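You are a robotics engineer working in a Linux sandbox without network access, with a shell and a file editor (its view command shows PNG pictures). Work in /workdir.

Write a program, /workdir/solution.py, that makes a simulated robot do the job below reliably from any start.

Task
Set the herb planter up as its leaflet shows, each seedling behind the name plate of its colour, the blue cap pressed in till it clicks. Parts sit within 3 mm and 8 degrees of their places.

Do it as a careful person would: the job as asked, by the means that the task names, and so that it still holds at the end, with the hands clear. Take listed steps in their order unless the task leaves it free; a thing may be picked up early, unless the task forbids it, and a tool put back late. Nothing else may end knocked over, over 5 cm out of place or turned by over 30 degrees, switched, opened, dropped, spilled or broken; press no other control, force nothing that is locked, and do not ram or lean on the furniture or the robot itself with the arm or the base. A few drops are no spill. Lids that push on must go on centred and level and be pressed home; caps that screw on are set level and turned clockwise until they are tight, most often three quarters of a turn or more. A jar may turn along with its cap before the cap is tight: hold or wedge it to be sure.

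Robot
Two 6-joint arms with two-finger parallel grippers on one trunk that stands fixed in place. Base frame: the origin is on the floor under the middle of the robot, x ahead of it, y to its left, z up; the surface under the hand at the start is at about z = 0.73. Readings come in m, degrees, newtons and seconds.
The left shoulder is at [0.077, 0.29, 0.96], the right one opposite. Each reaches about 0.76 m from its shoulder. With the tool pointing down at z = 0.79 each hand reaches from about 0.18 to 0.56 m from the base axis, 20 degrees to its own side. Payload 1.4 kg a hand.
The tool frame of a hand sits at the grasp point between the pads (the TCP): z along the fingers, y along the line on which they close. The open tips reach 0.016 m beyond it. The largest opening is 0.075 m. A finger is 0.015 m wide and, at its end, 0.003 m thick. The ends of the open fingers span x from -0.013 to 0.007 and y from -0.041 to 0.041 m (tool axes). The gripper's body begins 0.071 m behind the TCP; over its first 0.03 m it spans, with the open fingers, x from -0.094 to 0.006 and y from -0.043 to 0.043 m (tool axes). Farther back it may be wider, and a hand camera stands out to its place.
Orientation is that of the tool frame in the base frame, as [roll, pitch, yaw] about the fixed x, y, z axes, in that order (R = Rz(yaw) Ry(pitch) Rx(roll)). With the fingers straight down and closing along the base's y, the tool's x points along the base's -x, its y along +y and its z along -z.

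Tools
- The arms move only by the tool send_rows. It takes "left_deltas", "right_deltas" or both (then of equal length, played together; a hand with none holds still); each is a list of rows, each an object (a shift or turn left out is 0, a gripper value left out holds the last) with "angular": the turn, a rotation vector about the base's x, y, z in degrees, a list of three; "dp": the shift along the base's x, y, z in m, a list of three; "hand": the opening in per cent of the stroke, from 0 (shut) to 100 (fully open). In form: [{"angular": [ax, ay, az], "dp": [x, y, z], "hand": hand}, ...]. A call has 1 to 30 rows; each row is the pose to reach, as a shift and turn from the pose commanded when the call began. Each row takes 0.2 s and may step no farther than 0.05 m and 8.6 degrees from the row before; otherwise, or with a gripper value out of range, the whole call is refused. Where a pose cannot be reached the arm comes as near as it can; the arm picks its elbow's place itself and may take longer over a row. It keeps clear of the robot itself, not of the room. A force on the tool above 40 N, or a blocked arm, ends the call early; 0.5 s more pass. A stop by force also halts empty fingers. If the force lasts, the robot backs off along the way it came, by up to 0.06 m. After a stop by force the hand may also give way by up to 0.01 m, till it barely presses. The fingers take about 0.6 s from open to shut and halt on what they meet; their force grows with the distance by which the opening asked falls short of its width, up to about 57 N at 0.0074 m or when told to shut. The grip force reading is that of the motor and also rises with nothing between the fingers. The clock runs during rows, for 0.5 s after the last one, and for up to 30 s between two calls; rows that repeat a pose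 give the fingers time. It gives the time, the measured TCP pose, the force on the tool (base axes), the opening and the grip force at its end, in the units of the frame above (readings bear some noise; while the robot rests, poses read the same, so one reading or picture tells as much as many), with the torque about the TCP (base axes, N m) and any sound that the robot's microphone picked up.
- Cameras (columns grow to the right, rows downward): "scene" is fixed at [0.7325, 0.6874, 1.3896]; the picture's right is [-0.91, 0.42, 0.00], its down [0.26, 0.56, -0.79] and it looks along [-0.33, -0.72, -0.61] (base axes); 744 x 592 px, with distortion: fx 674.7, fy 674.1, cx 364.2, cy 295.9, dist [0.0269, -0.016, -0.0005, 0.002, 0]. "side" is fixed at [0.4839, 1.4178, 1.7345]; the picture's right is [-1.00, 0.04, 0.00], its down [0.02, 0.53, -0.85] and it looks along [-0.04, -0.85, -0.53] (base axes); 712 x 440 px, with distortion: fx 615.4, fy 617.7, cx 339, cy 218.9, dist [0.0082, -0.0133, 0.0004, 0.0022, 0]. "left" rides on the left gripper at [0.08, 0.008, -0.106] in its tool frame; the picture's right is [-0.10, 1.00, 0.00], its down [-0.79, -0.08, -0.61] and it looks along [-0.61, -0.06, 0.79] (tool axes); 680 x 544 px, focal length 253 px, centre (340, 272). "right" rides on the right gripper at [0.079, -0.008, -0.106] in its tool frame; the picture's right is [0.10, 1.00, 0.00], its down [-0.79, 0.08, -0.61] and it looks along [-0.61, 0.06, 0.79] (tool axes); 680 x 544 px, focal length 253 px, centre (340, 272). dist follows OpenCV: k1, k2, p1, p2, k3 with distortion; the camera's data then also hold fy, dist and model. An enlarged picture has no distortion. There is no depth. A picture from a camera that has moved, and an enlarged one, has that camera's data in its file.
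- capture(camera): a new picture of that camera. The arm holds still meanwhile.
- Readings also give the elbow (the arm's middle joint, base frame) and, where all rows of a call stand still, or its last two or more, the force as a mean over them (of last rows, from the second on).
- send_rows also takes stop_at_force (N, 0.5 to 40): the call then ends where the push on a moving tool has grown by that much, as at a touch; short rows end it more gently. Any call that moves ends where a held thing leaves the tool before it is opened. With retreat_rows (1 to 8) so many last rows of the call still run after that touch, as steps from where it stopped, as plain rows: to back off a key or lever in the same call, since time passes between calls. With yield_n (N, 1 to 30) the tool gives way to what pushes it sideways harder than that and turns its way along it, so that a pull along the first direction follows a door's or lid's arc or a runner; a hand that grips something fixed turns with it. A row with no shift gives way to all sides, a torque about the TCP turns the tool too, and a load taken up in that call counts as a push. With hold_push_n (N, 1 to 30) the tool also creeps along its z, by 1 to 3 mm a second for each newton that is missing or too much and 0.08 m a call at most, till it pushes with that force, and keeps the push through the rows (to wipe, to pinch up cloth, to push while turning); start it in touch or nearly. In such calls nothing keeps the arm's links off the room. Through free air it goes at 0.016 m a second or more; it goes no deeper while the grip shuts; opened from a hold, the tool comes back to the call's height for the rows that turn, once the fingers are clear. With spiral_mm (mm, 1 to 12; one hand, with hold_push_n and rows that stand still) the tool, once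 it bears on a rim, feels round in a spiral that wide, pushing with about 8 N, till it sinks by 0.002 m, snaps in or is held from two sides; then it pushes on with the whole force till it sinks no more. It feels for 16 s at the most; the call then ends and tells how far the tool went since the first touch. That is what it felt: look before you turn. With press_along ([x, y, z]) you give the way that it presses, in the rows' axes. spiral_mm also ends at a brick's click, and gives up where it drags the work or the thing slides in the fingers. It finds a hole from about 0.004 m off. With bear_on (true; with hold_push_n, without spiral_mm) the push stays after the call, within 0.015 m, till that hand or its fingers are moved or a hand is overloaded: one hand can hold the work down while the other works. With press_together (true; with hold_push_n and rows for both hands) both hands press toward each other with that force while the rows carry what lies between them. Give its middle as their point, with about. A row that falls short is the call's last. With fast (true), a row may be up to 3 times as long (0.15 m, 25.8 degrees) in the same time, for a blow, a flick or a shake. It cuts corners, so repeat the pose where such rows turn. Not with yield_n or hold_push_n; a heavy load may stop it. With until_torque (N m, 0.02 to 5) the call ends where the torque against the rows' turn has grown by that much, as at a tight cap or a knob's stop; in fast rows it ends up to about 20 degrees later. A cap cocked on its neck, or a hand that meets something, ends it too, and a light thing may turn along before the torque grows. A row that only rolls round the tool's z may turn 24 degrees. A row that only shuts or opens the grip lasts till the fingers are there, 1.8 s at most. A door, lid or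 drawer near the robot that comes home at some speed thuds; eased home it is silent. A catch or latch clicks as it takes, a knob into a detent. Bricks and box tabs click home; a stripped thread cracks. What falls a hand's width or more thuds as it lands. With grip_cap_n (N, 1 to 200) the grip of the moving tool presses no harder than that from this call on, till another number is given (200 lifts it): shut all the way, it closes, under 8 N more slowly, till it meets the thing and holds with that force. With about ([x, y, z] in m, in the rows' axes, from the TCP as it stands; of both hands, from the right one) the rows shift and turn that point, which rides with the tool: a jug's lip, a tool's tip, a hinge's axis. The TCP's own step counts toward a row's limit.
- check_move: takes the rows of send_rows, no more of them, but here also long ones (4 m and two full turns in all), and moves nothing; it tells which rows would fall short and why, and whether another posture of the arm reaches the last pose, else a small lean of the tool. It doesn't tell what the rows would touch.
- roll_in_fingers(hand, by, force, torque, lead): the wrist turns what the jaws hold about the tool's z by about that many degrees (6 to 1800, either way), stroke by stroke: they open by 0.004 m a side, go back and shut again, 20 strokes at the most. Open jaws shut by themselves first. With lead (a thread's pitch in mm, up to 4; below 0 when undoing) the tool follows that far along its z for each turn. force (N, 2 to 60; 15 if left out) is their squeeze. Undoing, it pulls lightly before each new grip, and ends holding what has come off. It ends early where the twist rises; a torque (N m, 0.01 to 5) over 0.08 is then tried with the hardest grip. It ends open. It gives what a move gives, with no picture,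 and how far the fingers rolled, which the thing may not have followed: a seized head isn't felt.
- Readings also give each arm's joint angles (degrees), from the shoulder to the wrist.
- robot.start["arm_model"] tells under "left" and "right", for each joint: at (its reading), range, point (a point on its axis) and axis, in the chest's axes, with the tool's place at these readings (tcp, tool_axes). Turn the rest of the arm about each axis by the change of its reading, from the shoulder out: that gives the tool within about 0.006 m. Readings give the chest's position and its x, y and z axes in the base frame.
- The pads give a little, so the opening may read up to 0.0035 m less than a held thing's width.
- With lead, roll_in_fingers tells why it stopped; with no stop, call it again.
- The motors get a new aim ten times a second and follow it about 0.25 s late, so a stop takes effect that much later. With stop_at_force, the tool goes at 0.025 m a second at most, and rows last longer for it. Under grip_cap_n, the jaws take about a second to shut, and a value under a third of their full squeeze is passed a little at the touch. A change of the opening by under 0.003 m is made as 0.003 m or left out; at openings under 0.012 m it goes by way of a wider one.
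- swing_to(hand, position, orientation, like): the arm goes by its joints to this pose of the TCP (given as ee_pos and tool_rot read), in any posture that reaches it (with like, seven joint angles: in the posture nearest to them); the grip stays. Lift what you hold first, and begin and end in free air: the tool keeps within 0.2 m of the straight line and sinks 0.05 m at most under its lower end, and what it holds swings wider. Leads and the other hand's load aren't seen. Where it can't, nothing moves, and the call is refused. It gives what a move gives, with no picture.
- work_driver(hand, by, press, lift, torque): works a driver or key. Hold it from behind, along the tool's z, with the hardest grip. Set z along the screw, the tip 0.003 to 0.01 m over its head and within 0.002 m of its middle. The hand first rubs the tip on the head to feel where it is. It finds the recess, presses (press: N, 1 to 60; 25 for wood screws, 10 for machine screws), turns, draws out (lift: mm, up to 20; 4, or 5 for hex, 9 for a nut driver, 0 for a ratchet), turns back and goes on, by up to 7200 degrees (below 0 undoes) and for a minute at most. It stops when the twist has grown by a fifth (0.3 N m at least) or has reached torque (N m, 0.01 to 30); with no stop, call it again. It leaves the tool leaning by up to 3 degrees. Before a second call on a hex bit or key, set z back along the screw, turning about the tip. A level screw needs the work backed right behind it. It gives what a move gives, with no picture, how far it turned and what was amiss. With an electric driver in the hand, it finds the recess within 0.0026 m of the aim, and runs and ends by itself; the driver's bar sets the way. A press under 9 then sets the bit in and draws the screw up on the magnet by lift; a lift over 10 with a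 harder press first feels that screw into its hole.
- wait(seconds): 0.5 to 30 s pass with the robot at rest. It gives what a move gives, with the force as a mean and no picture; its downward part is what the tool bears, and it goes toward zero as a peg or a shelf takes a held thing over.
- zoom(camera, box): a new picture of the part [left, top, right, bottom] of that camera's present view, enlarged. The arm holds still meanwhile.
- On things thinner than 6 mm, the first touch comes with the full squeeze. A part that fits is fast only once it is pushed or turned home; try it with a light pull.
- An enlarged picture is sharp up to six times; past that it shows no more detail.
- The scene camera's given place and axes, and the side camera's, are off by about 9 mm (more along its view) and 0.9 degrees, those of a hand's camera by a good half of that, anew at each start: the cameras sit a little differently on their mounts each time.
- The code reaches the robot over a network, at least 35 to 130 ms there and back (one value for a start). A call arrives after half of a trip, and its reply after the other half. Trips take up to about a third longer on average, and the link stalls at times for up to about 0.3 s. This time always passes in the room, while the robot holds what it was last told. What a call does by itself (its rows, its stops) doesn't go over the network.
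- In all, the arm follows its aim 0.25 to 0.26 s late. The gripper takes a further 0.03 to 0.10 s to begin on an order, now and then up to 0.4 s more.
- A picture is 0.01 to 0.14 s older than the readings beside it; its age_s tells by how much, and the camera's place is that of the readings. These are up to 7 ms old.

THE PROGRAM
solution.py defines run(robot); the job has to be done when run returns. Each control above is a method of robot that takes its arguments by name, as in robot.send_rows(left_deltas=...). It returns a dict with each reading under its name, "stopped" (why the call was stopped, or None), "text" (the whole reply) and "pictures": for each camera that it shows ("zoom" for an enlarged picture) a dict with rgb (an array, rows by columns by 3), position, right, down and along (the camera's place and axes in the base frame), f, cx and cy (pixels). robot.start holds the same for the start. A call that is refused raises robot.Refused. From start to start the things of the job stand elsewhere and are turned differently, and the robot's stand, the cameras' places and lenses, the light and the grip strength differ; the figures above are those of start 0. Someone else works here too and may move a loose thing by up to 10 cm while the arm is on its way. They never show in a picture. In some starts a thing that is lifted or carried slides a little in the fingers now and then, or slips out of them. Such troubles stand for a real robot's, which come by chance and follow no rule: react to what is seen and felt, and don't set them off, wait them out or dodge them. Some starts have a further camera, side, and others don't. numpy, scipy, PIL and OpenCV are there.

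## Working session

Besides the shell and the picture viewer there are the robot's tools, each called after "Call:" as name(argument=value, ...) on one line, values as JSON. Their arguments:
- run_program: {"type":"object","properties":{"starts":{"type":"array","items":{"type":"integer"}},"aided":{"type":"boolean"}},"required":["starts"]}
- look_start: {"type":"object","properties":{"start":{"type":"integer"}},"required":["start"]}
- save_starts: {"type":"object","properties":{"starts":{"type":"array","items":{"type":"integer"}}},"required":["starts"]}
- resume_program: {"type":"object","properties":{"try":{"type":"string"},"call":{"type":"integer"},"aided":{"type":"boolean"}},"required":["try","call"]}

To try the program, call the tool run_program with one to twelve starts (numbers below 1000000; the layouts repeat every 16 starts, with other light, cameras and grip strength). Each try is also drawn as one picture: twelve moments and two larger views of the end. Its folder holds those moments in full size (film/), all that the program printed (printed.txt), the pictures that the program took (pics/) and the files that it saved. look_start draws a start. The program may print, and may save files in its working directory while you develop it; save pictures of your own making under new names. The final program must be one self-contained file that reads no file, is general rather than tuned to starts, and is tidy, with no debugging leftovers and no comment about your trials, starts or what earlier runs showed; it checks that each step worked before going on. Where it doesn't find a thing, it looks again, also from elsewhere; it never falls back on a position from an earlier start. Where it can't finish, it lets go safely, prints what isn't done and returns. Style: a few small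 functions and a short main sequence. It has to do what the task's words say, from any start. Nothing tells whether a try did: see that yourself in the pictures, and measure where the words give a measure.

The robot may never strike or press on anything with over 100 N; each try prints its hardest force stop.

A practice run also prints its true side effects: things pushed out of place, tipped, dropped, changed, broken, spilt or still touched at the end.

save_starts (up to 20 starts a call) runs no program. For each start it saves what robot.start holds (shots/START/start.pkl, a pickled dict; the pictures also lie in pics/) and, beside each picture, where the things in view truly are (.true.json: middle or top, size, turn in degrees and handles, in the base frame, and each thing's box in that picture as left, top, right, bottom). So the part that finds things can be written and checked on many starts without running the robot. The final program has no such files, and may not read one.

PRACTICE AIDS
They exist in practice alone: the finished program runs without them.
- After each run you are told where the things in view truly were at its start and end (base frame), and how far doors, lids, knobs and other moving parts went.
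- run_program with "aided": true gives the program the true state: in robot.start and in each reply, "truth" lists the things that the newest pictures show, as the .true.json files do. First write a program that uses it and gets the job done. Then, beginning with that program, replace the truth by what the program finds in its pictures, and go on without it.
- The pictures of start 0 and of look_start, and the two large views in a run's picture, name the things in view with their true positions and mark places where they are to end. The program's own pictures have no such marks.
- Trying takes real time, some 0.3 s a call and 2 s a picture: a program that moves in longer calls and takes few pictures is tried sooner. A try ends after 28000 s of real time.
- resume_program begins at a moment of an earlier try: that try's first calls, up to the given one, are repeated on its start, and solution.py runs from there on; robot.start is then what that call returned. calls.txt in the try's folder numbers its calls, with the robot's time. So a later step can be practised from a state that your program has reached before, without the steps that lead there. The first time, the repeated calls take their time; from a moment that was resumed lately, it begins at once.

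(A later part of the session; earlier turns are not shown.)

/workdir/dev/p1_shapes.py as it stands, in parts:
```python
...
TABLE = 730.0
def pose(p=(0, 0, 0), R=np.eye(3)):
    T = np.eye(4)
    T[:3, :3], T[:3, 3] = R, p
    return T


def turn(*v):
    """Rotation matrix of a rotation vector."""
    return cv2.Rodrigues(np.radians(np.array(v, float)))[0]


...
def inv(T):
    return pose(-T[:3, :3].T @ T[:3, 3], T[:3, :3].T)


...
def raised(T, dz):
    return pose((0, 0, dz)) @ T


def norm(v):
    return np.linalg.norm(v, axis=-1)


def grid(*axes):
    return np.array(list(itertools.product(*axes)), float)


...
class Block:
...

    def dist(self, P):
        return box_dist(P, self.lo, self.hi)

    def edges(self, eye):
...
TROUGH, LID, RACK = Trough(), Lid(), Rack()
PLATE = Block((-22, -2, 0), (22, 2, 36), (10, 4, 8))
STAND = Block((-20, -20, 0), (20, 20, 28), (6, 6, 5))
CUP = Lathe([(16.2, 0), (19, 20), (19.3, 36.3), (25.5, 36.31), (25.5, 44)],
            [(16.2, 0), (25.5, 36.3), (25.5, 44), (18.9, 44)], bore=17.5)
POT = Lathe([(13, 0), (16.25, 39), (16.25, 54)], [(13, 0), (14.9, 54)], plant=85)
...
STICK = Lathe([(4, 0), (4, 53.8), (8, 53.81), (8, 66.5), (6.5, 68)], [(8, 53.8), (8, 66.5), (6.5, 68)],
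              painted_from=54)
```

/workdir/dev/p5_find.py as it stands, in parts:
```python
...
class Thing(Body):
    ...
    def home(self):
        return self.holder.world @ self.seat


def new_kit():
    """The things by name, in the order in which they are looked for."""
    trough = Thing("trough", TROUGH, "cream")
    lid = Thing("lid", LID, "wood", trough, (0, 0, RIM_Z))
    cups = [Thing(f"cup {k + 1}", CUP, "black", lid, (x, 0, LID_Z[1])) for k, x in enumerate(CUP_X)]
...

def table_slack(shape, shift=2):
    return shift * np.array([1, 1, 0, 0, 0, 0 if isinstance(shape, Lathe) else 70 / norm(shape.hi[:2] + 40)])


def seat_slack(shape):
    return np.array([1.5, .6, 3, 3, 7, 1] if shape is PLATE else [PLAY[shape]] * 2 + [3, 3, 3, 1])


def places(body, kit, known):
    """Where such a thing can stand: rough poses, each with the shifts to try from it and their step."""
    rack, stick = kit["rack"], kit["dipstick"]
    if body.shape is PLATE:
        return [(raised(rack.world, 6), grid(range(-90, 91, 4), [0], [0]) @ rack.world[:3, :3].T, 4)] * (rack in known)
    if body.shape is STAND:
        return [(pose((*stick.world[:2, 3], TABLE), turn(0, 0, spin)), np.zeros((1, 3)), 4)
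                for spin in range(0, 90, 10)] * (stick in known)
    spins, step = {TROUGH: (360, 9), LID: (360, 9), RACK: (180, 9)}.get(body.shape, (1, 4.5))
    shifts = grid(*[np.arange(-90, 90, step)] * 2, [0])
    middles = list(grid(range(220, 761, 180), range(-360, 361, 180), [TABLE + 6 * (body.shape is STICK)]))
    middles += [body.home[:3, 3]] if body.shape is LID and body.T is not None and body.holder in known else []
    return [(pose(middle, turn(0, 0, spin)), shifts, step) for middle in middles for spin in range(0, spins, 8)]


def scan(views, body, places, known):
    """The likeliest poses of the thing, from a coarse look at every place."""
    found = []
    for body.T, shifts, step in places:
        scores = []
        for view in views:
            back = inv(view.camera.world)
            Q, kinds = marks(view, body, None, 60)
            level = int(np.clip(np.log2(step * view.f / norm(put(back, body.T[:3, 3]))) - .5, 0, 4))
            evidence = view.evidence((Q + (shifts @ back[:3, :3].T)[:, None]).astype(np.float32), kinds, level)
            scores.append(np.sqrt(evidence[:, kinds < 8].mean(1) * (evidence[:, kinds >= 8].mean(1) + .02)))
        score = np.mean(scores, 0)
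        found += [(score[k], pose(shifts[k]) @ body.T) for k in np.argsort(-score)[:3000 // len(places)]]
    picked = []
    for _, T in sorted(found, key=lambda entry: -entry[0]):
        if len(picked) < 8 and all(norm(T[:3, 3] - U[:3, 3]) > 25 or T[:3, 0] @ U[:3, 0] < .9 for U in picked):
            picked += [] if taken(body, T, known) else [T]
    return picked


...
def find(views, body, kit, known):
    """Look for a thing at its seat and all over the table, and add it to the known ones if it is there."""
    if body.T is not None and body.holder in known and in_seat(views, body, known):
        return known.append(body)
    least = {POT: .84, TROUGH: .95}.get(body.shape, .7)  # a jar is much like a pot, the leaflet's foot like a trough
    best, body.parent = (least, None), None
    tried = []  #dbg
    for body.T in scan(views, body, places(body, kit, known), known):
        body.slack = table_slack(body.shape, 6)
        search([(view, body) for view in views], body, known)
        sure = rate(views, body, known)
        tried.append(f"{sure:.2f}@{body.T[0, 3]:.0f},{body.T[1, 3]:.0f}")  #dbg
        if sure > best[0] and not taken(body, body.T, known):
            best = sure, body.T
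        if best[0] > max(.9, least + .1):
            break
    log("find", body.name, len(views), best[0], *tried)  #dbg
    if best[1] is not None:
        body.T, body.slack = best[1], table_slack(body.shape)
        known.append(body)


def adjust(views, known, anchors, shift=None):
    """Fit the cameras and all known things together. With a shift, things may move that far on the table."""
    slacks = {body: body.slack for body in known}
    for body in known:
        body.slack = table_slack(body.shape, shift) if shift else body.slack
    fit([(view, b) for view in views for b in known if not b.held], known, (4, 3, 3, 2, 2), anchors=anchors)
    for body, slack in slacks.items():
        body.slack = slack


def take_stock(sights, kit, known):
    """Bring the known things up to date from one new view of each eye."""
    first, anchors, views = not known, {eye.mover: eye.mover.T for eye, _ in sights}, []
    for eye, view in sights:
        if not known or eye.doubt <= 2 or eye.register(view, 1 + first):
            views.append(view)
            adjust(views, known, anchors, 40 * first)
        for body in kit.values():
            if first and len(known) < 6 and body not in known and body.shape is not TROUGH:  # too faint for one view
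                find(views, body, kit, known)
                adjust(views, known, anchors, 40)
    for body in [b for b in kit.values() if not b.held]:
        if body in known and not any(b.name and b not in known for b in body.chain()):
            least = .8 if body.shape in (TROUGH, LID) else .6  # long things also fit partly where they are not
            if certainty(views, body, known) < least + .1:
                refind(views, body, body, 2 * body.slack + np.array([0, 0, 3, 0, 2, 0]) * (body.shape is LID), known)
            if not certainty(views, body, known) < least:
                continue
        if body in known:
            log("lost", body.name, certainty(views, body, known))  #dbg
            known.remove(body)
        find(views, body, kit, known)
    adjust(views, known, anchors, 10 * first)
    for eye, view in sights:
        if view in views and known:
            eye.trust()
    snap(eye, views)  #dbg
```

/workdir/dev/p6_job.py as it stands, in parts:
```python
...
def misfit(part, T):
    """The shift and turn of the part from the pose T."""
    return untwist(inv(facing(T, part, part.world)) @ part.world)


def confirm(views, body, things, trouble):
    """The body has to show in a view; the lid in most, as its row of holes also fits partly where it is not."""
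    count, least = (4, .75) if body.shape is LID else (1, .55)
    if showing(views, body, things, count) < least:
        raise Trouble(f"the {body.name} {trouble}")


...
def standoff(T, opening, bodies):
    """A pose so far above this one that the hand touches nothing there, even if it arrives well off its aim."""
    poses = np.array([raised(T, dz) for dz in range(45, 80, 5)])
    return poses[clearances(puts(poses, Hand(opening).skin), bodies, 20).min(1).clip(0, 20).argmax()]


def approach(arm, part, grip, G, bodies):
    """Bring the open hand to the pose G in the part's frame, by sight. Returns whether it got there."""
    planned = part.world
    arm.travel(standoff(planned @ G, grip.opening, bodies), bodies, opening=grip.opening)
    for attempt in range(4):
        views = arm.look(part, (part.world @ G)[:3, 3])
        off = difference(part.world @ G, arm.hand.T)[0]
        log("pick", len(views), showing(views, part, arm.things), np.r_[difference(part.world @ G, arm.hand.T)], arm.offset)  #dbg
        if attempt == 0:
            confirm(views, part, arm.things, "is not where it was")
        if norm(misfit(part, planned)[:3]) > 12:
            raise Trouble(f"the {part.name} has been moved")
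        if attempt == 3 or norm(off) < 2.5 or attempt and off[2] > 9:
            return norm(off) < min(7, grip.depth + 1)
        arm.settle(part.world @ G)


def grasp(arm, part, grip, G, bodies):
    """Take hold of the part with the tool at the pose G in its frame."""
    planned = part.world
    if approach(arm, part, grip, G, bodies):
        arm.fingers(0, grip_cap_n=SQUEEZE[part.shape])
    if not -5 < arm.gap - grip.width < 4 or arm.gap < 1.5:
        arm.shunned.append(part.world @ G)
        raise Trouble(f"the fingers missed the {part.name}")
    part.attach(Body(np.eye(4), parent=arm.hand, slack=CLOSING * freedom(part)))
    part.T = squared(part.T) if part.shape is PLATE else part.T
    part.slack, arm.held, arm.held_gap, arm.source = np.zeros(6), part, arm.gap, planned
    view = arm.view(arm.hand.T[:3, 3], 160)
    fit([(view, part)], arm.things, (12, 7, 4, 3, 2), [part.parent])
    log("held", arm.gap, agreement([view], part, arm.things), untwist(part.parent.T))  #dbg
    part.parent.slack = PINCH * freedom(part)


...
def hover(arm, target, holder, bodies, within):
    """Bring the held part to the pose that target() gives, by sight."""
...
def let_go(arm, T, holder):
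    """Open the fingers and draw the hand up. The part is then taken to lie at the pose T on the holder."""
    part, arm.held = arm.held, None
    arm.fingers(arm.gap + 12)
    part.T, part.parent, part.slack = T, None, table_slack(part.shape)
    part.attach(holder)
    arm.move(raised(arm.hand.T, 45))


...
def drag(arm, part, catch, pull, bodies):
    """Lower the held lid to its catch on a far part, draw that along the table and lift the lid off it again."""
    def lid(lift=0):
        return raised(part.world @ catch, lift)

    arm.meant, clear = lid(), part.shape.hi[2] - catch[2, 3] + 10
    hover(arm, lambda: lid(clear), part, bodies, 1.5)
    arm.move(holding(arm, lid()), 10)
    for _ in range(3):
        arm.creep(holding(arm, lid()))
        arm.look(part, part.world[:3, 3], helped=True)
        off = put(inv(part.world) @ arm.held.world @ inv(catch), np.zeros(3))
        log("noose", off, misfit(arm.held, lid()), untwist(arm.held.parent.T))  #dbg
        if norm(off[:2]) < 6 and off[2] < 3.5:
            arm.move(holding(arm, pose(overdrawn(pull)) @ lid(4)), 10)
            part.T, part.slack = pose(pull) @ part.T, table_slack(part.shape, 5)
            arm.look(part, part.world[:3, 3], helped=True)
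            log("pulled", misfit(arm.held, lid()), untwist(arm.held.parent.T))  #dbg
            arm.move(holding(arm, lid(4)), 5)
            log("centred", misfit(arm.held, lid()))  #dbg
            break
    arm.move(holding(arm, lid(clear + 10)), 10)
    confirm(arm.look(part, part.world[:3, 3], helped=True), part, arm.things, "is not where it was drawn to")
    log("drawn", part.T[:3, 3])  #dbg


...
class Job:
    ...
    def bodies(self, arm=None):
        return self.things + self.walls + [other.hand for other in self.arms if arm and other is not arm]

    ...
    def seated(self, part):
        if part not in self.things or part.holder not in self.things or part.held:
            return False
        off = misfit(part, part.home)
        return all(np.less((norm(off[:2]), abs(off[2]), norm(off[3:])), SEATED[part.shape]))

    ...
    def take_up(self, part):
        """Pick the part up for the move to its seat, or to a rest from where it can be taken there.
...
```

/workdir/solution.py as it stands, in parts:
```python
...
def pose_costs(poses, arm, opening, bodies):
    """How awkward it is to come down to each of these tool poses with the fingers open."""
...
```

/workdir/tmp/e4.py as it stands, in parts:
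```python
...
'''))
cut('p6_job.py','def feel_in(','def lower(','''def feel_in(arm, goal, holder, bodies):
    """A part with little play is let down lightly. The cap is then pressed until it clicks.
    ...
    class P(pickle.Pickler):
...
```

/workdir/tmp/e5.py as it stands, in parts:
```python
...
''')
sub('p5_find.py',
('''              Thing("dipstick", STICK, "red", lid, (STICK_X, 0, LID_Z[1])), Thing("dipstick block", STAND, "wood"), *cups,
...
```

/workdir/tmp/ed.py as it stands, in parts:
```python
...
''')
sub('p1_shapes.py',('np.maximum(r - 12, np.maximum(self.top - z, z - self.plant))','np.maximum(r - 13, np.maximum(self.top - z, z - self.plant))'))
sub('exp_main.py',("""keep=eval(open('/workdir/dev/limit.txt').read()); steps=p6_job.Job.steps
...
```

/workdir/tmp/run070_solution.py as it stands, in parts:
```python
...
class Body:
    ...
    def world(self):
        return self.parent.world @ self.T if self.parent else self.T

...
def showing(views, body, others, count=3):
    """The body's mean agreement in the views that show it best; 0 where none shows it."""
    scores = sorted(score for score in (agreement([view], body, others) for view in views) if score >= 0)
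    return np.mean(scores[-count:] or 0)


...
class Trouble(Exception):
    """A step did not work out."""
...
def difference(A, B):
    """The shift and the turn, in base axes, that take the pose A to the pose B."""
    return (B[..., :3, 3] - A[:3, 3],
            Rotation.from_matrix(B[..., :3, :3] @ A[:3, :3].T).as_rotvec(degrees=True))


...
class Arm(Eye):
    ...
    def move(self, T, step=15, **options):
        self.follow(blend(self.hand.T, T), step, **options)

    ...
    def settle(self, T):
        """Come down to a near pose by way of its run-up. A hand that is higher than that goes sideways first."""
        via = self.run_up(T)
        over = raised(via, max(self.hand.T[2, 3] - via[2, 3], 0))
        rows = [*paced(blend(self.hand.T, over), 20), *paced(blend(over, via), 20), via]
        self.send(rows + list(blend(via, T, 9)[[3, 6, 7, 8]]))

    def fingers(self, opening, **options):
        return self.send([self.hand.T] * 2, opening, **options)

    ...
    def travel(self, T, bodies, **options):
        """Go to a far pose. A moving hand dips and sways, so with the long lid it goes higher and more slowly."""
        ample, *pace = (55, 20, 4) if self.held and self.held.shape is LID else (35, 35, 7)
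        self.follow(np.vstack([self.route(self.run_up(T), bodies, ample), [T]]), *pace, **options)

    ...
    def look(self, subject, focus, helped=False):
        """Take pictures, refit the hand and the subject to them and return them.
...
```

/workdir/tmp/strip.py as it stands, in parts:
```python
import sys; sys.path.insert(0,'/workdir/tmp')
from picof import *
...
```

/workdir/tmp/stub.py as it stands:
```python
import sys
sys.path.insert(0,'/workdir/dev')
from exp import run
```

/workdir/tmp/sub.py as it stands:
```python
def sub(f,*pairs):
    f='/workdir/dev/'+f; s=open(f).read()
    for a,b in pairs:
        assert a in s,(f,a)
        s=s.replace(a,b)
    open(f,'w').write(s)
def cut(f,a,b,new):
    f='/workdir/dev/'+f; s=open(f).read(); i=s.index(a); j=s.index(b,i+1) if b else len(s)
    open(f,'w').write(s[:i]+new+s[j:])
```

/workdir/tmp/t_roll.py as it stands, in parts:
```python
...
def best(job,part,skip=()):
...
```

```bash
cd /workdir/tmp; python3 - <<'E'
from sub import *
sub('p1_shapes.py',("""    def dist(self, P):
        r, z = np.hypot(P[..., 0], P[..., 1]), P[..., 2]
""","""    def fallen(self):
        \"\"\"Its pose on the table when it lies on its side.\"\"\"
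        slant = np.arctan2(*(self.profile[1:] - self.profile[0]).T).max()
        return pose((0, 0, self.profile[0, 0] * np.cos(slant)), turn(0, 90 - np.degrees(slant), 0))

    def dist(self, P):
        r, z = np.hypot(P[..., 0], P[..., 1]), P[..., 2]
"""))
cut('p5_find.py',"def table_slack","def seat_slack",'''def table_slack(body, shift=2):
    """The slack, in its own axes, that lets the body slide and turn on the table."""
    R, shape = body.world[:3, :3], body.shape
    spin = np.abs(R[2]) * (1, 1, not isinstance(shape, Lathe)) * 70 / norm(shape.hi[:2] + 40)
    return shift * np.r_[norm(R[:2].T), spin].round(2)


''')
cut('p5_find.py',"def places(","def scan(",'''def places(body, kit, known, fallen):
    """Where such a thing can stand or lie: rough poses, each with the shifts to try from it and their step."""
    rack, stick = kit["rack"], kit["dipstick"]
    if body.shape is PLATE:
        return [(raised(rack.world, 6), grid(range(-90, 91, 4), [0], [0]) @ rack.world[:3, :3].T, 4)] * (rack in known)
    if body.shape is STAND:
        return [(pose((*stick.world[:2, 3], TABLE), turn(0, 0, spin)), np.zeros((1, 3)), 4)
                for spin in range(0, 90, 10)] * (stick in known)
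    spins, step = (360, 6) if fallen else {TROUGH: (360, 9), LID: (360, 9), RACK: (180, 9)}.get(body.shape, (1, 4.5))
    shifts, T = grid(*[np.arange(-90, 90, step)] * 2, [0]), body.shape.fallen() if fallen else np.eye(4)
    middles = list(grid(range(220, 761, 180), range(-360, 361, 180), [TABLE + 6 * (body.shape is STICK)]))
    middles += [body.home[:3, 3]] if body.shape is LID and body.T is not None and body.holder in known else []
    return [(pose(middle, turn(0, 0, spin)) @ T, shifts, step)
            for middle in middles for spin in range(0, spins, 15 if fallen else 8)]


''')
sub('p5_find.py',("T[:3, 0] @ U[:3, 0] < .9","T[:3, 1] @ U[:3, 1] < .9"),
('''    """Look for a thing at its seat and all over the table, and add it to the known ones if it is there."""
''','''    """Look for a thing at its seat and all over the table, and add it to the known ones if it is there.

    A cup or seedling that gave trouble may have fallen over.
    """
'''),
("""    for body.T in scan(views, body, places(body, kit, known), known):
        body.slack = table_slack(body.shape, 6)
""","""    ways = (False, True) if body.troubles and body.shape in (CUP, POT) else (False,)
    for body.T in (T for fallen in ways for T in scan(views, body, places(body, kit, known, fallen), known)):
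        body.slack = table_slack(body, 6)
"""),
("""        body.T, body.slack = best[1], table_slack(body.shape)
""","""        body.T = best[1]
        body.slack = table_slack(body)
"""),
("table_slack(body.shape, shift)","table_slack(body, shift)"),
("""            least = .8 if body.shape in (TROUGH, LID) else .6  # long things also fit partly where they are not
""","""            # Long things, and ones that have fallen over, also fit partly where they are not.
            least = .8 if body.shape in (TROUGH, LID) or body.shape in (CUP, POT) and body.troubles > 1 else .6
"""))
sub('p6_job.py',("""    part.T, part.parent, part.slack = T, None, table_slack(part.shape)
""","""    part.T, part.parent = T, None
    part.slack = table_slack(part)
"""),("table_slack(part.shape, 5)","table_slack(part, 5)"))
cut('p6_job.py',"def approach(","def grasp(",'''def approach(arm, part, grip, G, bodies):
    """Bring the open hand to the pose G in the part's frame, by sight. Returns whether it got there.

    The hand stops for another look just over the part, before the fingers go round it.
    """
    def offset():
        views = arm.look(part, (part.world @ G)[:3, 3])
        log("pick", len(views), showing(views, part, arm.things), np.r_[difference(part.world @ G, arm.hand.T)], arm.offset)  #dbg
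        confirm(views, part, arm.things, "is not where it was")
        if norm(misfit(part, planned)[:3]) > 12:
            raise Trouble(f"the {part.name} has been moved")
        return difference(part.world @ G, arm.hand.T)[0]

    planned = part.world
    arm.travel(standoff(planned @ G, grip.opening, bodies), bodies, opening=grip.opening)
    for lift in (22, 0, 0, 0):
        off = offset()
        if norm(off) < 2.5 or arm.hand.T[2, 3] < 0:
            break
        arm.settle(raised(part.world @ G, lift))


''')
E
sed -n '/^def approach/,/^def grasp/p' ../dev/p6_job.py >/dev/null; python3 - <<'E'
import sys; sys.path.insert(0,'/workdir/tmp')
from sub import *
cut('p6_job.py',"    for lift in (22, 0, 0, 0):","def grasp(",'''    offset()
    for attempt, lift in enumerate((22, 0, 0, 0)):
        arm.settle(raised(part.world @ G, lift))
        off = offset()
        if norm(off) < 2.5 or attempt and off[2] > 9:
            break
    return norm(off) < min(7, grip.depth + 1)


''')
E
sed -n '/^def approach/,/^def grasp/p' ../dev/p6_job.py
cat > ../dev/labjob2.py <<'E'
from p6_job import *
import p6_job
def topple(job,name,tilt,head):
    part=job.kit[name]
    job.take_up(part)
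    arm=job.plan[0]
    T=arm.source
    arm.meant=T
    hover(arm, lambda: raised(T, 14), None, job.bodies(arm), 4)
    c=pose(T[:3,3]); R=turn(*(tilt*(turn(0,0,head)@(1,0,0))))
    arm.move(raised(c@pose(R=R)@inv(c)@arm.hand.T,4),8)
    arm.held=None; arm.fingers(75); part.T,part.parent=T,None; part.slack=table_slack(part)
    arm.move(raised(arm.hand.T,70))
E
```

```text
def approach(arm, part, grip, G, bodies):
    """Bring the open hand to the pose G in the part's frame, by sight. Returns whether it got there.

    The hand stops for another look just over the part, before the fingers go round it.
    """
    def offset():
        views = arm.look(part, (part.world @ G)[:3, 3])
        log("pick", len(views), showing(views, part, arm.things), np.r_[difference(part.world @ G, arm.hand.T)], arm.offset)  #dbg
        confirm(views, part, arm.things, "is not where it was")
        if norm(misfit(part, planned)[:3]) > 12:
            raise Trouble(f"the {part.name} has been moved")
        return difference(part.world @ G, arm.hand.T)[0]

    planned = part.world
    arm.travel(standoff(planned @ G, grip.opening, bodies), bodies, opening=grip.opening)
    offset()
    for attempt, lift in enumerate((22, 0, 0, 0)):
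        arm.settle(raised(part.world @ G, lift))
        off = offset()
        if norm(off) < 2.5 or attempt and off[2] > 9:
            break
    return norm(off) < min(7, grip.depth + 1)


def grasp(arm, part, grip, G, bodies):
```

```bash
cd /workdir; for r in 066_start288 066_start289 066_start292 066_start294 068_start318; do echo $r $(grep -h -- "--- call" runs/$r/log.txt | awk '{printf "%s:%s%s ", $5,$6,$7}'); done
cat > dev/labjob.py <<'E'
from p6_job import *
import p6_job
def topple(job,name,tilt,head):
    part=job.kit[name]
    job.take_up(part)
    arm=job.plan[0]
    T=arm.source
    arm.meant=T
    hover(arm, lambda: raised(T, 20), None, job.bodies(arm), 4)
    c=pose(T[:3,3]+(0,0,45))
    axis=arm.hand.T[:3,1]
    best=None
    for s in (1,-1):
        U=c@pose(R=turn(*(s*tilt*axis)))@inv(c)@arm.hand.T
        cost=pose_costs(U[None],arm,75,[b for b in job.bodies(arm) if b is not part])[0]
        log('topple',s,cost)
        if best is None or cost<best[0]: best=cost,U
    arm.move(best[1],8)
    arm.held=None; arm.fingers(75); part.T,part.parent=T,None; part.slack=table_slack(part)
    arm.move(raised(arm.hand.T,60))
def main(job):
    for name in eval(open('/workdir/dev/topple.txt').read()):
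        if name=='cup': name=[n for n in job.kit if n.startswith('cup') and not job.seated(job.kit[n])][0]
        topple(job,name,42,0)
    p6_job.main(job)
E
rm dev/labjob2.py; cp tmp/stub.py solution.py
```

```text
066_start288 18:thymeplate 74:chivesplate 129:basilplate 180:lid 236:cap 276:dipstick 320:cup3 385:cup1 430:cup2 499:thymeseedling 561:chivesseedling 611:basilseedling
066_start289 18:chivesplate 73:basilplate 124:thymeplate 193:lid 233:lid 274:cap 324:dipstick 375:cup1 427:cup3 471:cup2 522:thymeseedling 578:basilseedling 627:chivesseedling
066_start292 18:basilplate 68:chivesplate 128:thymeplate 183:lid 254:cap 314:dipstick 366:cup1 418:cup2 464:cup3 554:thymeseedling 622:basilseedling 668:chivesseedling
066_start294 18:thymeplate 68:chivesplate 135:basilplate 200:lid 252:cap 303:dipstick 344:cup3 394:cup1 445:cup2 503:thymeseedling 566:chivesseedling 625:basilseedling
068_start318 17:chivesplate 66:basilplate 113:thymeplate 160:lid 197:lid 247:cap 288:dipstick 345:cup1 385:cup2 441:cup3 487:thymeseedling 544:basilseedling 597:chivesseedling 616:chivesseedling
```

```bash
cd /workdir; echo "/workdir/runs/066_start289/cp471.pkl" > dev/resume.txt; echo "['cup','basil seedling']" > dev/topple.txt
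```

```text
(no output)
```

Call:
resume_program(try="066_start289", call=471)

```text
start 289: the program crashed; ended at 583 s after 37 calls; force stops 0; side effects: none; picture: runs/071_start289/film.png
truly, at the start (base frame, m): planter lid middle [0.686, 0.042, 0.738], turned 134.0 degrees; growing cup middle [0.226, 0.096, 0.752], turned -73.0 degrees; basil seedling middle [0.63, -0.11, 0.772], turned -76.0 degrees; basil name plate middle [0.4, -0.103, 0.754], turned -57.0 degrees; growing cup middle [0.303, 0.157, 0.752], turned -87.0 degrees; chives seedling middle [0.722, -0.089, 0.772], turned -65.0 degrees; chives name plate middle [0.319, 0.024, 0.754], turned -57.0 degrees; growing cup middle [0.461, 0.215, 0.752], turned -85.0 degrees; thyme seedling middle [0.57, -0.162, 0.772], turned -67.0 degrees; thyme name plate middle [0.36, -0.039, 0.754], turned -57.0 degrees; dipstick middle [0.497, -0.14, 0.77], turned -22.0 degrees; filler cap middle [0.512, -0.232, 0.74], turned -10.0 degrees; label rack middle [0.36, -0.039, 0.738], turned -57.0 degrees; dipstick block middle [0.497, -0.14, 0.744], turned -22.0 degrees; plum jar middle [0.152, 0.23, 0.753], turned -63.0 degrees; lemon jar middle [0.212, 0.29, 0.753], turned -45.0 degrees
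truly, at the end (base frame, m): planter lid middle [0.496, 0.014, 0.793], turned -45.0 degrees; growing cup middle [0.225, 0.102, 0.752], turned -73.0 degrees; basil seedling middle [0.63, -0.11, 0.772], turned -76.0 degrees; basil name plate middle [0.392, 0.041, 0.756], turned -45.0 degrees; growing cup middle [0.522, -0.011, 0.787], turned -87.0 degrees; chives seedling middle [0.722, -0.089, 0.772], turned -65.0 degrees; chives name plate middle [0.437, -0.004, 0.756], turned -45.0 degrees; growing cup middle [0.43, 0.08, 0.787], turned -122.0 degrees; thyme seedling middle [0.57, -0.162, 0.772], turned -67.0 degrees; thyme name plate middle [0.483, -0.049, 0.756], turned -45.0 degrees; dipstick middle [0.579, -0.068, 0.783], turned -10.0 degrees; filler cap middle [0.557, -0.046, 0.804], turned 9.0 degrees; plum jar middle [0.152, 0.23, 0.753], turned -63.0 degrees; label rack middle [0.361, -0.039, 0.738], turned -57.0 degrees; lemon jar middle [0.212, 0.29, 0.753], turned -45.0 degrees; cherry jar middle [0.092, 0.29, 0.753], turned -72.0 degrees
Traceback (most recent call last):
  File "/workdir/dev/exp.py", line 13, in run
    import labjob; return labjob.main(job)
                          ~~~~~~~~~~~^^^^^
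  File "/workdir/dev/labjob.py", line 24, in main
    topple(job,name,42,0)
    ~~~~~~^^^^^^^^^^^^^^^
  File "/workdir/dev/labjob.py", line 20, in topple
    arm.move(raised(arm.hand.T,60))
    ~~~~~~~~^^^^^^^^^^^^^^^^^^^^^^^
  File "/workdir/dev/p4_arm.py", line 164, in move
    self.follow(blend(self.hand.T, T), step, **options)
    ~~~~~~~~~~~^^^^^^^^^^^^^^^^^^^^^^^^^^^^^^^^^^^^^^^^
  File "/workdir/dev/p4_arm.py", line 161, in follow
    raise Trouble("the arm did not get where it was sent")
p4_arm.Trouble: the arm did not get where it was sent
```

```bash
cd /workdir; grep -E "topple|pick|!" runs/071_start289/log.txt | cut -c1-200; echo "['basil seedling','thyme seedling']" > dev/topple.txt; python3 - <<'E'
s=open('/workdir/dev/labjob.py').read()
s=s.replace("        topple(job,name,42,0)","        try: topple(job,name,42,0)\n        except Trouble as t: log('lab',t)")
open('/workdir/dev/labjob.py','w').write(s)
E
```

```text
[1 812s] pick 2 0.94 [ 2.1  6.8 51.7 -0.  -0.9  0.3] [ 1.4  6.7 -6.4  2.8 -2.5  3.6]
[2 818s] pick 2 0.92 [ 1.2  0.5 23.2  0.3 -0.1  0.1] [ 1.4  6.9 -6.6  2.9 -2.7  3.4]
[3 825s] pick 2 0.87 [-0.1  1.7 -0.4 -0.  -0.   0.1] [ 1.4  6.7 -6.4  2.8 -2.7  3.5]
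[5 860s] topple 1 1000.04
[5 860s] topple -1 10001.79
[5 865s]   ! None left hand out of reach, approached as far as the arm can: row 7 (row 7: joint 4 at its end (1 is at the shoulder); short by 0.002 m and 3.0 degrees) []
[5 868s]   ! None left hand out of reach, approached as far as the arm can: row 2 (row 2: joint 4 at its end (1 is at the shoulder); short by 0.006 m and 0.0 degrees) []
    topple(job,name,42,0)
  File "/workdir/dev/labjob.py", line 20, in topple
```

Call:
resume_program(try="066_start289", call=471)

```text
start 289: the program ran to its end; ended at 1019 s after 398 calls; force stops 0; side effects: none; picture: runs/072_start289/film.png
truly, at the start (base frame, m): planter lid middle [0.686, 0.042, 0.738], turned 134.0 degrees; growing cup middle [0.226, 0.096, 0.752], turned -73.0 degrees; basil seedling middle [0.63, -0.11, 0.772], turned -76.0 degrees; basil name plate middle [0.4, -0.103, 0.754], turned -57.0 degrees; growing cup middle [0.303, 0.157, 0.752], turned -87.0 degrees; chives seedling middle [0.722, -0.089, 0.772], turned -65.0 degrees; chives name plate middle [0.319, 0.024, 0.754], turned -57.0 degrees; growing cup middle [0.461, 0.215, 0.752], turned -85.0 degrees; thyme seedling middle [0.57, -0.162, 0.772], turned -67.0 degrees; thyme name plate middle [0.36, -0.039, 0.754], turned -57.0 degrees; dipstick middle [0.497, -0.14, 0.77], turned -22.0 degrees; filler cap middle [0.512, -0.232, 0.74], turned -10.0 degrees; label rack middle [0.36, -0.039, 0.738], turned -57.0 degrees; dipstick block middle [0.497, -0.14, 0.744], turned -22.0 degrees; plum jar middle [0.152, 0.23, 0.753], turned -63.0 degrees; lemon jar middle [0.212, 0.29, 0.753], turned -45.0 degrees
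truly, at the end (base frame, m): planter lid middle [0.496, 0.015, 0.793], turned -45.0 degrees; growing cup middle [0.477, 0.034, 0.787], turned 59.0 degrees; basil seedling middle [0.43, 0.08, 0.811], turned 97.0 degrees; basil name plate middle [0.392, 0.041, 0.756], turned -45.0 degrees; growing cup middle [0.522, -0.01, 0.787], turned -87.0 degrees; chives seedling middle [0.476, 0.034, 0.811], turned -56.0 degrees; chives name plate middle [0.437, -0.004, 0.756], turned -45.0 degrees; growing cup middle [0.431, 0.079, 0.787], turned -120.0 degrees; thyme seedling middle [0.522, -0.01, 0.811], turned -88.0 degrees; thyme name plate middle [0.483, -0.049, 0.756], turned -45.0 degrees; dipstick middle [0.579, -0.067, 0.783], turned -10.0 degrees; filler cap middle [0.557, -0.045, 0.804], turned 9.0 degrees; address label middle [0.332, 0.46, 0.805], turned -45.0 degrees; fig jar middle [0.272, 0.35, 0.753], turned -27.0 degrees; lemon jar middle [0.212, 0.29, 0.753], turned -45.0 degrees; label feeder middle [0.351, 0.478, 0.767], turned -45.0 degrees
Looking again, as the thyme seedling is not where it was.
Looking again, as the basil seedling is not to be seen.
The planter is set up.
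```

```bash
cd /workdir; grep -E "topple|lab|pick|!|find|lost|TROUBLE|final|rest|held|placed|before" runs/072_start289/log.txt | cut -c1-190
```

```text
[0 1s] basil seedling right final width 32 depth 9 [ 15.1 545.1 -17.5 148.3 -13.4 -15.6] [ 43.9 471.3  22.  146.5  -3.8  -1.8]
[1 11s] pick 2 1.01 [-0.5  0.3 69.2 -0.6  0.4 -0.1] [ 1.3 -2.8  0.4 -1.9  2.5 -0.4]
[1 19s] refind basil seedling 0.00 0.00 [-1.2  1.2  0.   0.   0.  -0. ]
[2 29s] pick 5 0.97 [ 0.4  0.1 21.6 -0.1  0.3 -0.2] [ 1.3 -1.5  0.5 -1.8  2.4 -0.5]
[2 34s] refind basil seedling 0.00 0.00 [0. 0. 0. 0. 0. 0.]
[2 39s] refind basil seedling 1.04 1.03 [-0. -0. -0.  0.  0.  0.]
[3 39s] pick 5 0.87 [-0.7 -0.   0.2  0.2 -0.2 -0.2] [ 1.3 -2.2  0.7 -2.   2.4 -0.5]
[3 45s] held 31.30 nan [0. 0. 0. 0. 0. 0.]
[3 59s] refind basil seedling 1.00 1.00 [-0.   0.   0.1  0.3  0.1  0.4]
[5 72s] topple 1 7000.01
[5 72s] topple -1 6005.60
[5 79s] thyme seedling right final width 32 depth 9 [ 14.2 481.7 -11.1 150.8  -0.6   3.5] [ 30.2 497.2  28.2 150.6  -4.9  -3.3]
[5 86s] refind thyme seedling 0.41 1.09 [-4.2 -1.8  0.  -0.  -0.   0. ]
[6 86s] pick 2 1.08 [ 3.3  3.3 71.   0.5  1.  -0.7] [ 1.2  0.3  0.8 -1.6  2.2 -0.5]
[7 92s] pick 2 1.07 [-0.2 -0.8 22.9 -0.1 -0.1 -0. ] [ 1.2 -0.3  1.2 -1.7  2.1 -0.6]
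[8 98s] pick 2 1.04 [ 0.6  0.1  0.2  0.  -0.  -0. ] [ 1.1 -0.2  1.1 -1.6  2.1 -0.5]
[8 101s] held 31.60 1.07 [-0.   0.2 -0.1 -0.2 -0.   0.1]
[10 122s] topple 1 7000.00
[10 122s] topple -1 1000.01
[10 131s] cup 2 left final width 51.40 depth 9 [-48.  333.9 -26.2 190.5   2.3  -2.1] [ -22.1  458.6    9.4  174.8   13.1 -108.6]
[11 141s] pick 2 0.93 [ 8.5 16.6 44.4  0.5  0.7  0. ] [ 1.3  6.8 -6.1  2.5 -2.5  3.4]
[12 146s] pick 2 0.91 [ 0.3  0.7 21.8  0.1  0.2  0.1] [ 1.3  7.  -6.4  2.7 -2.6  3.3]
[13 152s] pick 2 0.86 [-0.2  1.2 -0.7  0.3  0.2  0.1] [ 1.4  7.4 -6.5  2.9 -2.7  3.2]
[13 157s] held 49.30 0.87 [ 0.1  0.3  0.2 -0.6 -0.  -0. ]
[16 208s] before release [-0.2 -0.3  7.8 -0.1  0.   0. ] [ 0.4  0.2 -0.3 -0.3  0.2  0. ]
[17 220s] placed [ 97.  97. 103.  96.  99.] [-0.1  0.1  0.1  0.1  0.  -0. ]
[17 222s] thyme seedling right final width 32 depth 9 [ 14.4 484.  -12.4 151.7  -0.2   3.4] [ 30.4 501.5  27.2 151.5  -4.5  -3.4]
[17 234s] refind thyme seedling 0.18 0.22 [ 1.1  3.8 -0.   0.   0.  -0. ]
[17 243s] refind thyme seedling 0.17 0.18 [-1.8  2.1  0.  -0.   0.   0. ]
[18 244s] pick 5 0.19 [-0.3  0.  70.2 -0.   1.4  0.7] [ 1.2  0.   1.2 -1.6  2.  -0.5]
[18 244s] TROUBLE the thyme seedling is not where it was
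[18 258s] refind basil seedling 0.26 0.31 [-10.4  -8.1   0.    0.   -0.    0. ]
[18 258s] lost basil seedling 0.28
[18 258s] refind basil seedling 0.41 0.49 [ 3.7 -0.1 -7.9  3.1  4.7  0.4]
[18 260s] find basil seedling 4 0.84 0.34@617,-115 0.54@161,230 0.41@636,-104 0.42@609,-118 0.38@617,-113 0.52@162,230 0.68@164,228 0.35@627,-99
[18 260s] refind thyme seedling 0.30 0.27 [-5.5  2.4 -0.  -0.   0.  -0. ]
[18 260s] lost thyme seedling 0.10
[18 260s] refind thyme seedling 0.59 0.36 [ -4.1  -0.4 -15.2   2.1   3.8  -0.8]
[18 273s] find thyme seedling 4 1.02 0.46@553,-252 0.60@224,287 0.37@577,-242 0.49@223,296 0.57@206,314 0.37@577,-245 0.59@206,314 0.51@196,324 1.02@590,-242
[19 294s] refind basil seedling 0.52 0.48 [  1.1  -0.3 -12.1   1.2   0.8   0.2]
[19 296s] find basil seedling 4 0.84 0.78@163,230 0.51@631,-105 0.47@616,-114 0.77@162,230 0.51@609,-113 0.45@608,-113 0.76@162,230 0.74@162,230
[20 312s] refind basil seedling 0.55 0.48 [ 0.7 -5.2 -9.5  5.4 -2.2  0.3]
[20 314s] find basil seedling 4 0.84 0.44@627,-99 0.45@614,-112 0.52@635,-103 0.57@608,-114 0.68@161,233 0.57@598,-118 0.48@613,-107 0.67@161,233
[21 317s] thyme seedling right final width 32 depth 9 [  2.7 385.3 -70.1 132.7  -6.6  -4.2] [ 16.  502.9 -32.9 173.  -37.1 105.9]
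[22 327s] pick 2 0.73 [-2.5 -7.8 45.2  0.3  0.4  0.7] [ 1.2 -2.2  3.9 -1.7  2.3 -0.7]
[22 332s] refind thyme seedling 0.49 0.62 [ 0.1  1.   0.4  1.4  0.  -0. ]
[23 332s] pick 2 0.79 [ 1.9  1.5 23.1  0.  -0.2  1.9] [ 1.2 -2.2  3.7 -1.8  2.2 -0.7]
[23 337s] refind thyme seedling 0.56 0.56 [ 0.1 -0.3 -0.4 -0.4  0.  -0. ]
[23 346s] refind thyme seedling 0.49 0.58 [-0.3 -1.6  0.2 -1.5  0.  -0. ]
[24 346s] pick 5 0.73 [ 0.4  0.7 -1.4 -0.2 -0.2 -4.2] [ 1.3 -2.1  3.4 -1.7  2.3 -0.6]
[24 351s] held 31.60 nan [0. 0. 0. 0. 0. 0.]
[24 365s] refind thyme seedling 0.00 0.39 [-0.7  1.1  2.5  0.8 -3.3  0.5]
[24 370s] refind thyme seedling 0.54 0.87 [ 0.2  0.2 -1.3  1.   0.3  0.6]
[25 380s] refind thyme seedling 0.54 0.87 [ 0.3 -0.  -0.1 -1.6  3.1  0.8]
[25 384s] refind thyme seedling 0.89 0.91 [-0.  -0.   0.   0.1 -0.2  0.1]
[26 392s] refind thyme seedling 0.73 0.81 [ 0.3  0.  -0.2 -1.4  1.6 -0.2]
[27 397s] before release [ 0.7 -0.3  8.6 -0.6 -0.9 -0. ] [-1.   0.9  1.5 -0.2 -3.8  3.7]
[28 408s] placed [104.  94. 101.  nan 105.] [ 0.2  0.1 -0.   0.1 -0.2  0. ]
[28 409s] chives seedling right final width 32 depth 9 [ 14.9 574.4 -55.4 122.9  -8.8  -4. ] [ 38.1 412.7 -15.5 122.7   0.9   1.7]
[29 422s] pick 5 1.08 [-4.3 -4.5 79.6 -1.2  1.  -2.6] [ 1.7 -5.8  0.3 -2.6  4.7  0.8]
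[30 427s] pick 2 1.06 [ 0.7  1.1 18.5 -0.  -0.1 -0.3] [ 1.7 -5.5  0.  -2.7  4.7  0.8]
[31 432s] pick 2 1.05 [ 0.6 -0.9  1.1  0.2 -0.1  0.2] [ 1.7 -5.5  0.2 -2.6  4.7  0.8]
[31 437s] held 31.60 1.02 [-0.1 -0.4 -0.1 -0.   0.1  0.1]
[34 480s] before release [ 0.3 -1.   1.4  0.1 -0.2  0. ] [-0.3 -0.4  0.  -0.1 -1.2  0.3]
[35 497s] before release [-0.1 -1.1  2.9 -0.3 -0.1 -0. ] [-0.3 -0.4 -0.  -0.1 -1.2  0.2]
[36 507s] placed [ 99. 100.  98.  91. 104.] [-0.  -1.1 -0.  -0.1  0.2  0. ]
[36 507s] TROUBLE the basil seedling is not to be seen
[36 519s] refind basil seedling 0.49 0.47 [ -4.1  -7.1 -12.6   5.3   3.6   1.8]
[36 531s] find basil seedling 4 1.01 0.45@617,-113 0.45@617,-113 0.57@162,230 0.51@607,-119 0.44@617,-113 0.55@162,229 0.36@627,-99 0.60@165,218 1.01@644,-95
[37 533s] basil seedling right final width 32 depth 7 [ 10.6 483.8 -70.6 136.3 -24.5  -3.7] [  58.8  488.9  -26.5  172.7   32.6 -106.7]
[38 550s] pick 2 0.79 [ 3.6  3.7 73.6 -0.6  1.1  0.1] [ 1.4  2.6  2.6 -1.1  2.3 -0.9]
[38 557s] refind basil seedling 0.71 0.69 [ 0.3  0.1 -4.4  0.4  0.   0. ]
[39 558s] pick 2 0.69 [-3.5 -2.4 21.8 -0.1 -0.3 -0. ] [ 1.3 -0.1  3.  -1.7  2.1 -1.1]
[39 565s] refind basil seedling 0.73 0.37 [ 0.3 -6.9 -2.1  3.6  0.   0. ]
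[40 566s] pick 2 0.66 [ 1.   1.9  1.1 -0.  -0.4 -0.4] [ 1.3 -0.7  2.9 -1.9  2.1 -1.1]
[40 571s] held 31.60 0.78 [-0.   0.2 -0.   0.1 -0.  -0.1]
[40 592s] refind basil seedling 0.27 0.97 [-0.5  1.6  2.7  0.7 -3.9  2.8]
[42 615s] refind basil seedling 0.71 0.87 [-0.1  0.   0.1 -0.5  1.2 -3.3]
[42 619s] refind basil seedling 1.01 1.00 [ 0.   0.1  0.1  0.6 -0.1 -0.1]
[44 641s] before release [ 2.  -1.4 -0.2 -0.1 -0.5 -0. ] [-0.4  1.9  2.7  1.4 -5.7  0.2]
[45 668s] before release [ 0.4 -0.1 -0.2 -0.2  0.1 -0. ] [-0.4  1.9  2.8  1.2 -6.2  0. ]
[46 680s] placed [ 72.  63. 101.  94. 101.] [ 0.2  0.  -0.  -0.3 -0.  -0. ]
```

View /workdir/runs/072_start289/film.png

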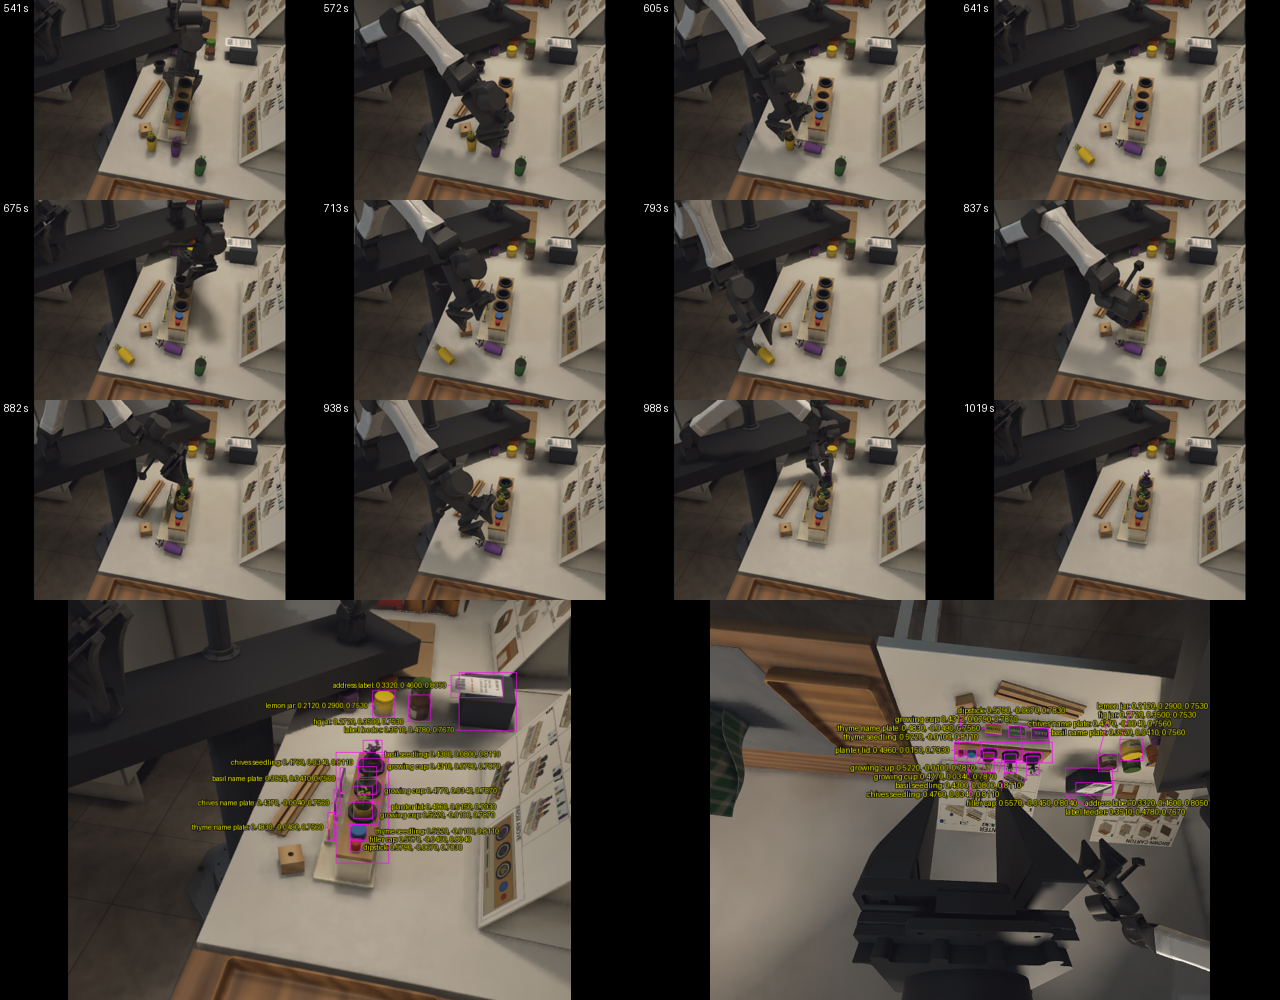

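```bash
cd /workdir/tmp; python3 - <<'E'
from sub import *
sub('p5_find.py',
("""        return self.holder.world @ self.seat
""","""        return self.holder.world @ self.seat

    @property
    def unsteady(self):
        \"\"\"A cup or seedling that gave trouble and is not in its seat may have fallen over.\"\"\"
        return self.troubles > 0 and self.shape in (CUP, POT) and not self.parent
"""),
('''    """Look for a thing at its seat and all over the table, and add it to the known ones if it is there.

    A cup or seedling that gave trouble may have fallen over.
    """
''','''    """Look for a thing at its seat and all over the table, and add it to the known ones if it is there."""
'''),
("""    ways = (False, True) if body.troubles and body.shape in (CUP, POT) else (False,)
""","""    ways = (False, True) if body.unsteady else (False,)
"""),
("body.shape in (TROUGH, LID) or body.shape in (CUP, POT) and body.troubles > 1 else","body.shape in (TROUGH, LID) or body.unsteady else"),
("""            known.remove(body)
""","""            known.remove(body)
            body.troubles += 1
"""))
E
cd ..; echo "/workdir/runs/066_start292/cp418.pkl" > dev/resume.txt; echo "['cup','thyme seedling']" > dev/topple.txt; grep -A1 -E -- "--- call (418|464)" runs/066_start292/log.txt | cut -c1-170
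```

```text
[50 892s] --- call 418 cup 2
[50 893s] cup 2 left final width 51.40 depth 9 [-48.5 262.4  -6.  157.9  14.   34.8] [-33.6 508.   29.  154.2   5.7  15. ]
--
[56 990s] --- call 464 cup 3
[56 990s] cup 3 right final width 51.40 depth 9 [ 54.9 520.2 -15.3 149.4   6.1   5.9] [ 29.8 507.1  19.4 150.1  11.6  15.4]
```

Call:
resume_program(try="066_start292", call=418)

```text
start 292: the program crashed; ended at 723 s after 222 calls; force stops 1, the hardest at 59 N; side effects: hb thyme on the floor; picture: runs/073_start292/film.png
truly, at the start (base frame, m): planter lid middle [0.626, 0.033, 0.738], turned -38.0 degrees; growing cup middle [0.242, 0.07, 0.752], turned 48.0 degrees; basil seedling middle [0.663, -0.143, 0.772], turned -50.0 degrees; basil name plate middle [0.427, -0.11, 0.754], turned -32.0 degrees; growing cup middle [0.403, 0.156, 0.752], turned 139.0 degrees; chives seedling middle [0.728, -0.18, 0.772], turned -151.0 degrees; chives name plate middle [0.3, -0.031, 0.754], turned -32.0 degrees; growing cup middle [0.31, 0.111, 0.752], turned -69.0 degrees; thyme seedling middle [0.678, -0.225, 0.772], turned -59.0 degrees; thyme name plate middle [0.363, -0.07, 0.754], turned -32.0 degrees; dipstick middle [0.499, -0.219, 0.77], turned -48.0 degrees; filler cap middle [0.551, -0.271, 0.74], turned -78.0 degrees; plum jar middle [0.187, 0.194, 0.753], turned -63.0 degrees; label rack middle [0.363, -0.07, 0.738], turned -32.0 degrees; lemon jar middle [0.247, 0.255, 0.753], turned -45.0 degrees; cherry jar middle [0.127, 0.255, 0.753], turned -72.0 degrees
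truly, at the end (base frame, m): planter lid middle [0.53, -0.022, 0.793], turned -45.0 degrees; growing cup middle [0.511, -0.003, 0.787], turned 91.0 degrees; basil seedling middle [0.663, -0.143, 0.772], turned -50.0 degrees; basil name plate middle [0.428, 0.006, 0.756], turned -45.0 degrees; growing cup middle [0.556, -0.047, 0.787], turned 104.0 degrees; chives seedling middle [0.728, -0.18, 0.772], turned -151.0 degrees; chives name plate middle [0.472, -0.039, 0.756], turned -45.0 degrees; growing cup middle [0.466, 0.043, 0.787], turned -81.0 degrees; thyme seedling middle [0.281, -0.368, 0.016], turned -51.0 degrees; thyme name plate middle [0.518, -0.085, 0.756], turned -45.0 degrees; dipstick middle [0.613, -0.104, 0.783], turned -70.0 degrees; filler cap middle [0.591, -0.083, 0.804], turned -83.0 degrees; planter trough middle [0.52, -0.031, 0.761], turned -45.0 degrees; label rack middle [0.365, -0.068, 0.738], turned -32.0 degrees; dipstick block middle [0.502, -0.219, 0.744], turned -48.0 degrees; planter leaflet middle [0.707, 0.223, 0.863], turned -44.0 degrees
Looking again, as the cup 2 is not where it was.
Looking again, as the arm did not get where it was sent.
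Traceback (most recent call last):
  File "/workdir/dev/exp.py", line 13, in run
    import labjob; return labjob.main(job)
                          ~~~~~~~~~~~^^^^^
  File "/workdir/dev/labjob.py", line 26, in main
    p6_job.main(job)
    ~~~~~~~~~~~^^^^^
  File "/workdir/dev/p6_job.py", line 489, in main
    if not job.complete(step):
           ~~~~~~~~~~~~^^^^^^
  File "/workdir/dev/p6_job.py", line 463, in complete
    self.carry(part)
    ~~~~~~~~~~^^^^^^
  File "/workdir/dev/p6_job.py", line 432, in carry
    place(arm, on.world @ T if on else T, on, self.bodies(arm), final)
    ~~~~~^^^^^^^^^^^^^^^^^^^^^^^^^^^^^^^^^^^^^^^^^^^^^^^^^^^^^^^^^^^^^
  File "/workdir/dev/p6_job.py", line 246, in place
    if final and PLAY[part.shape] < 2:
                      ^^^^^^^^^^
AttributeError: 'NoneType' object has no attribute 'shape'
```

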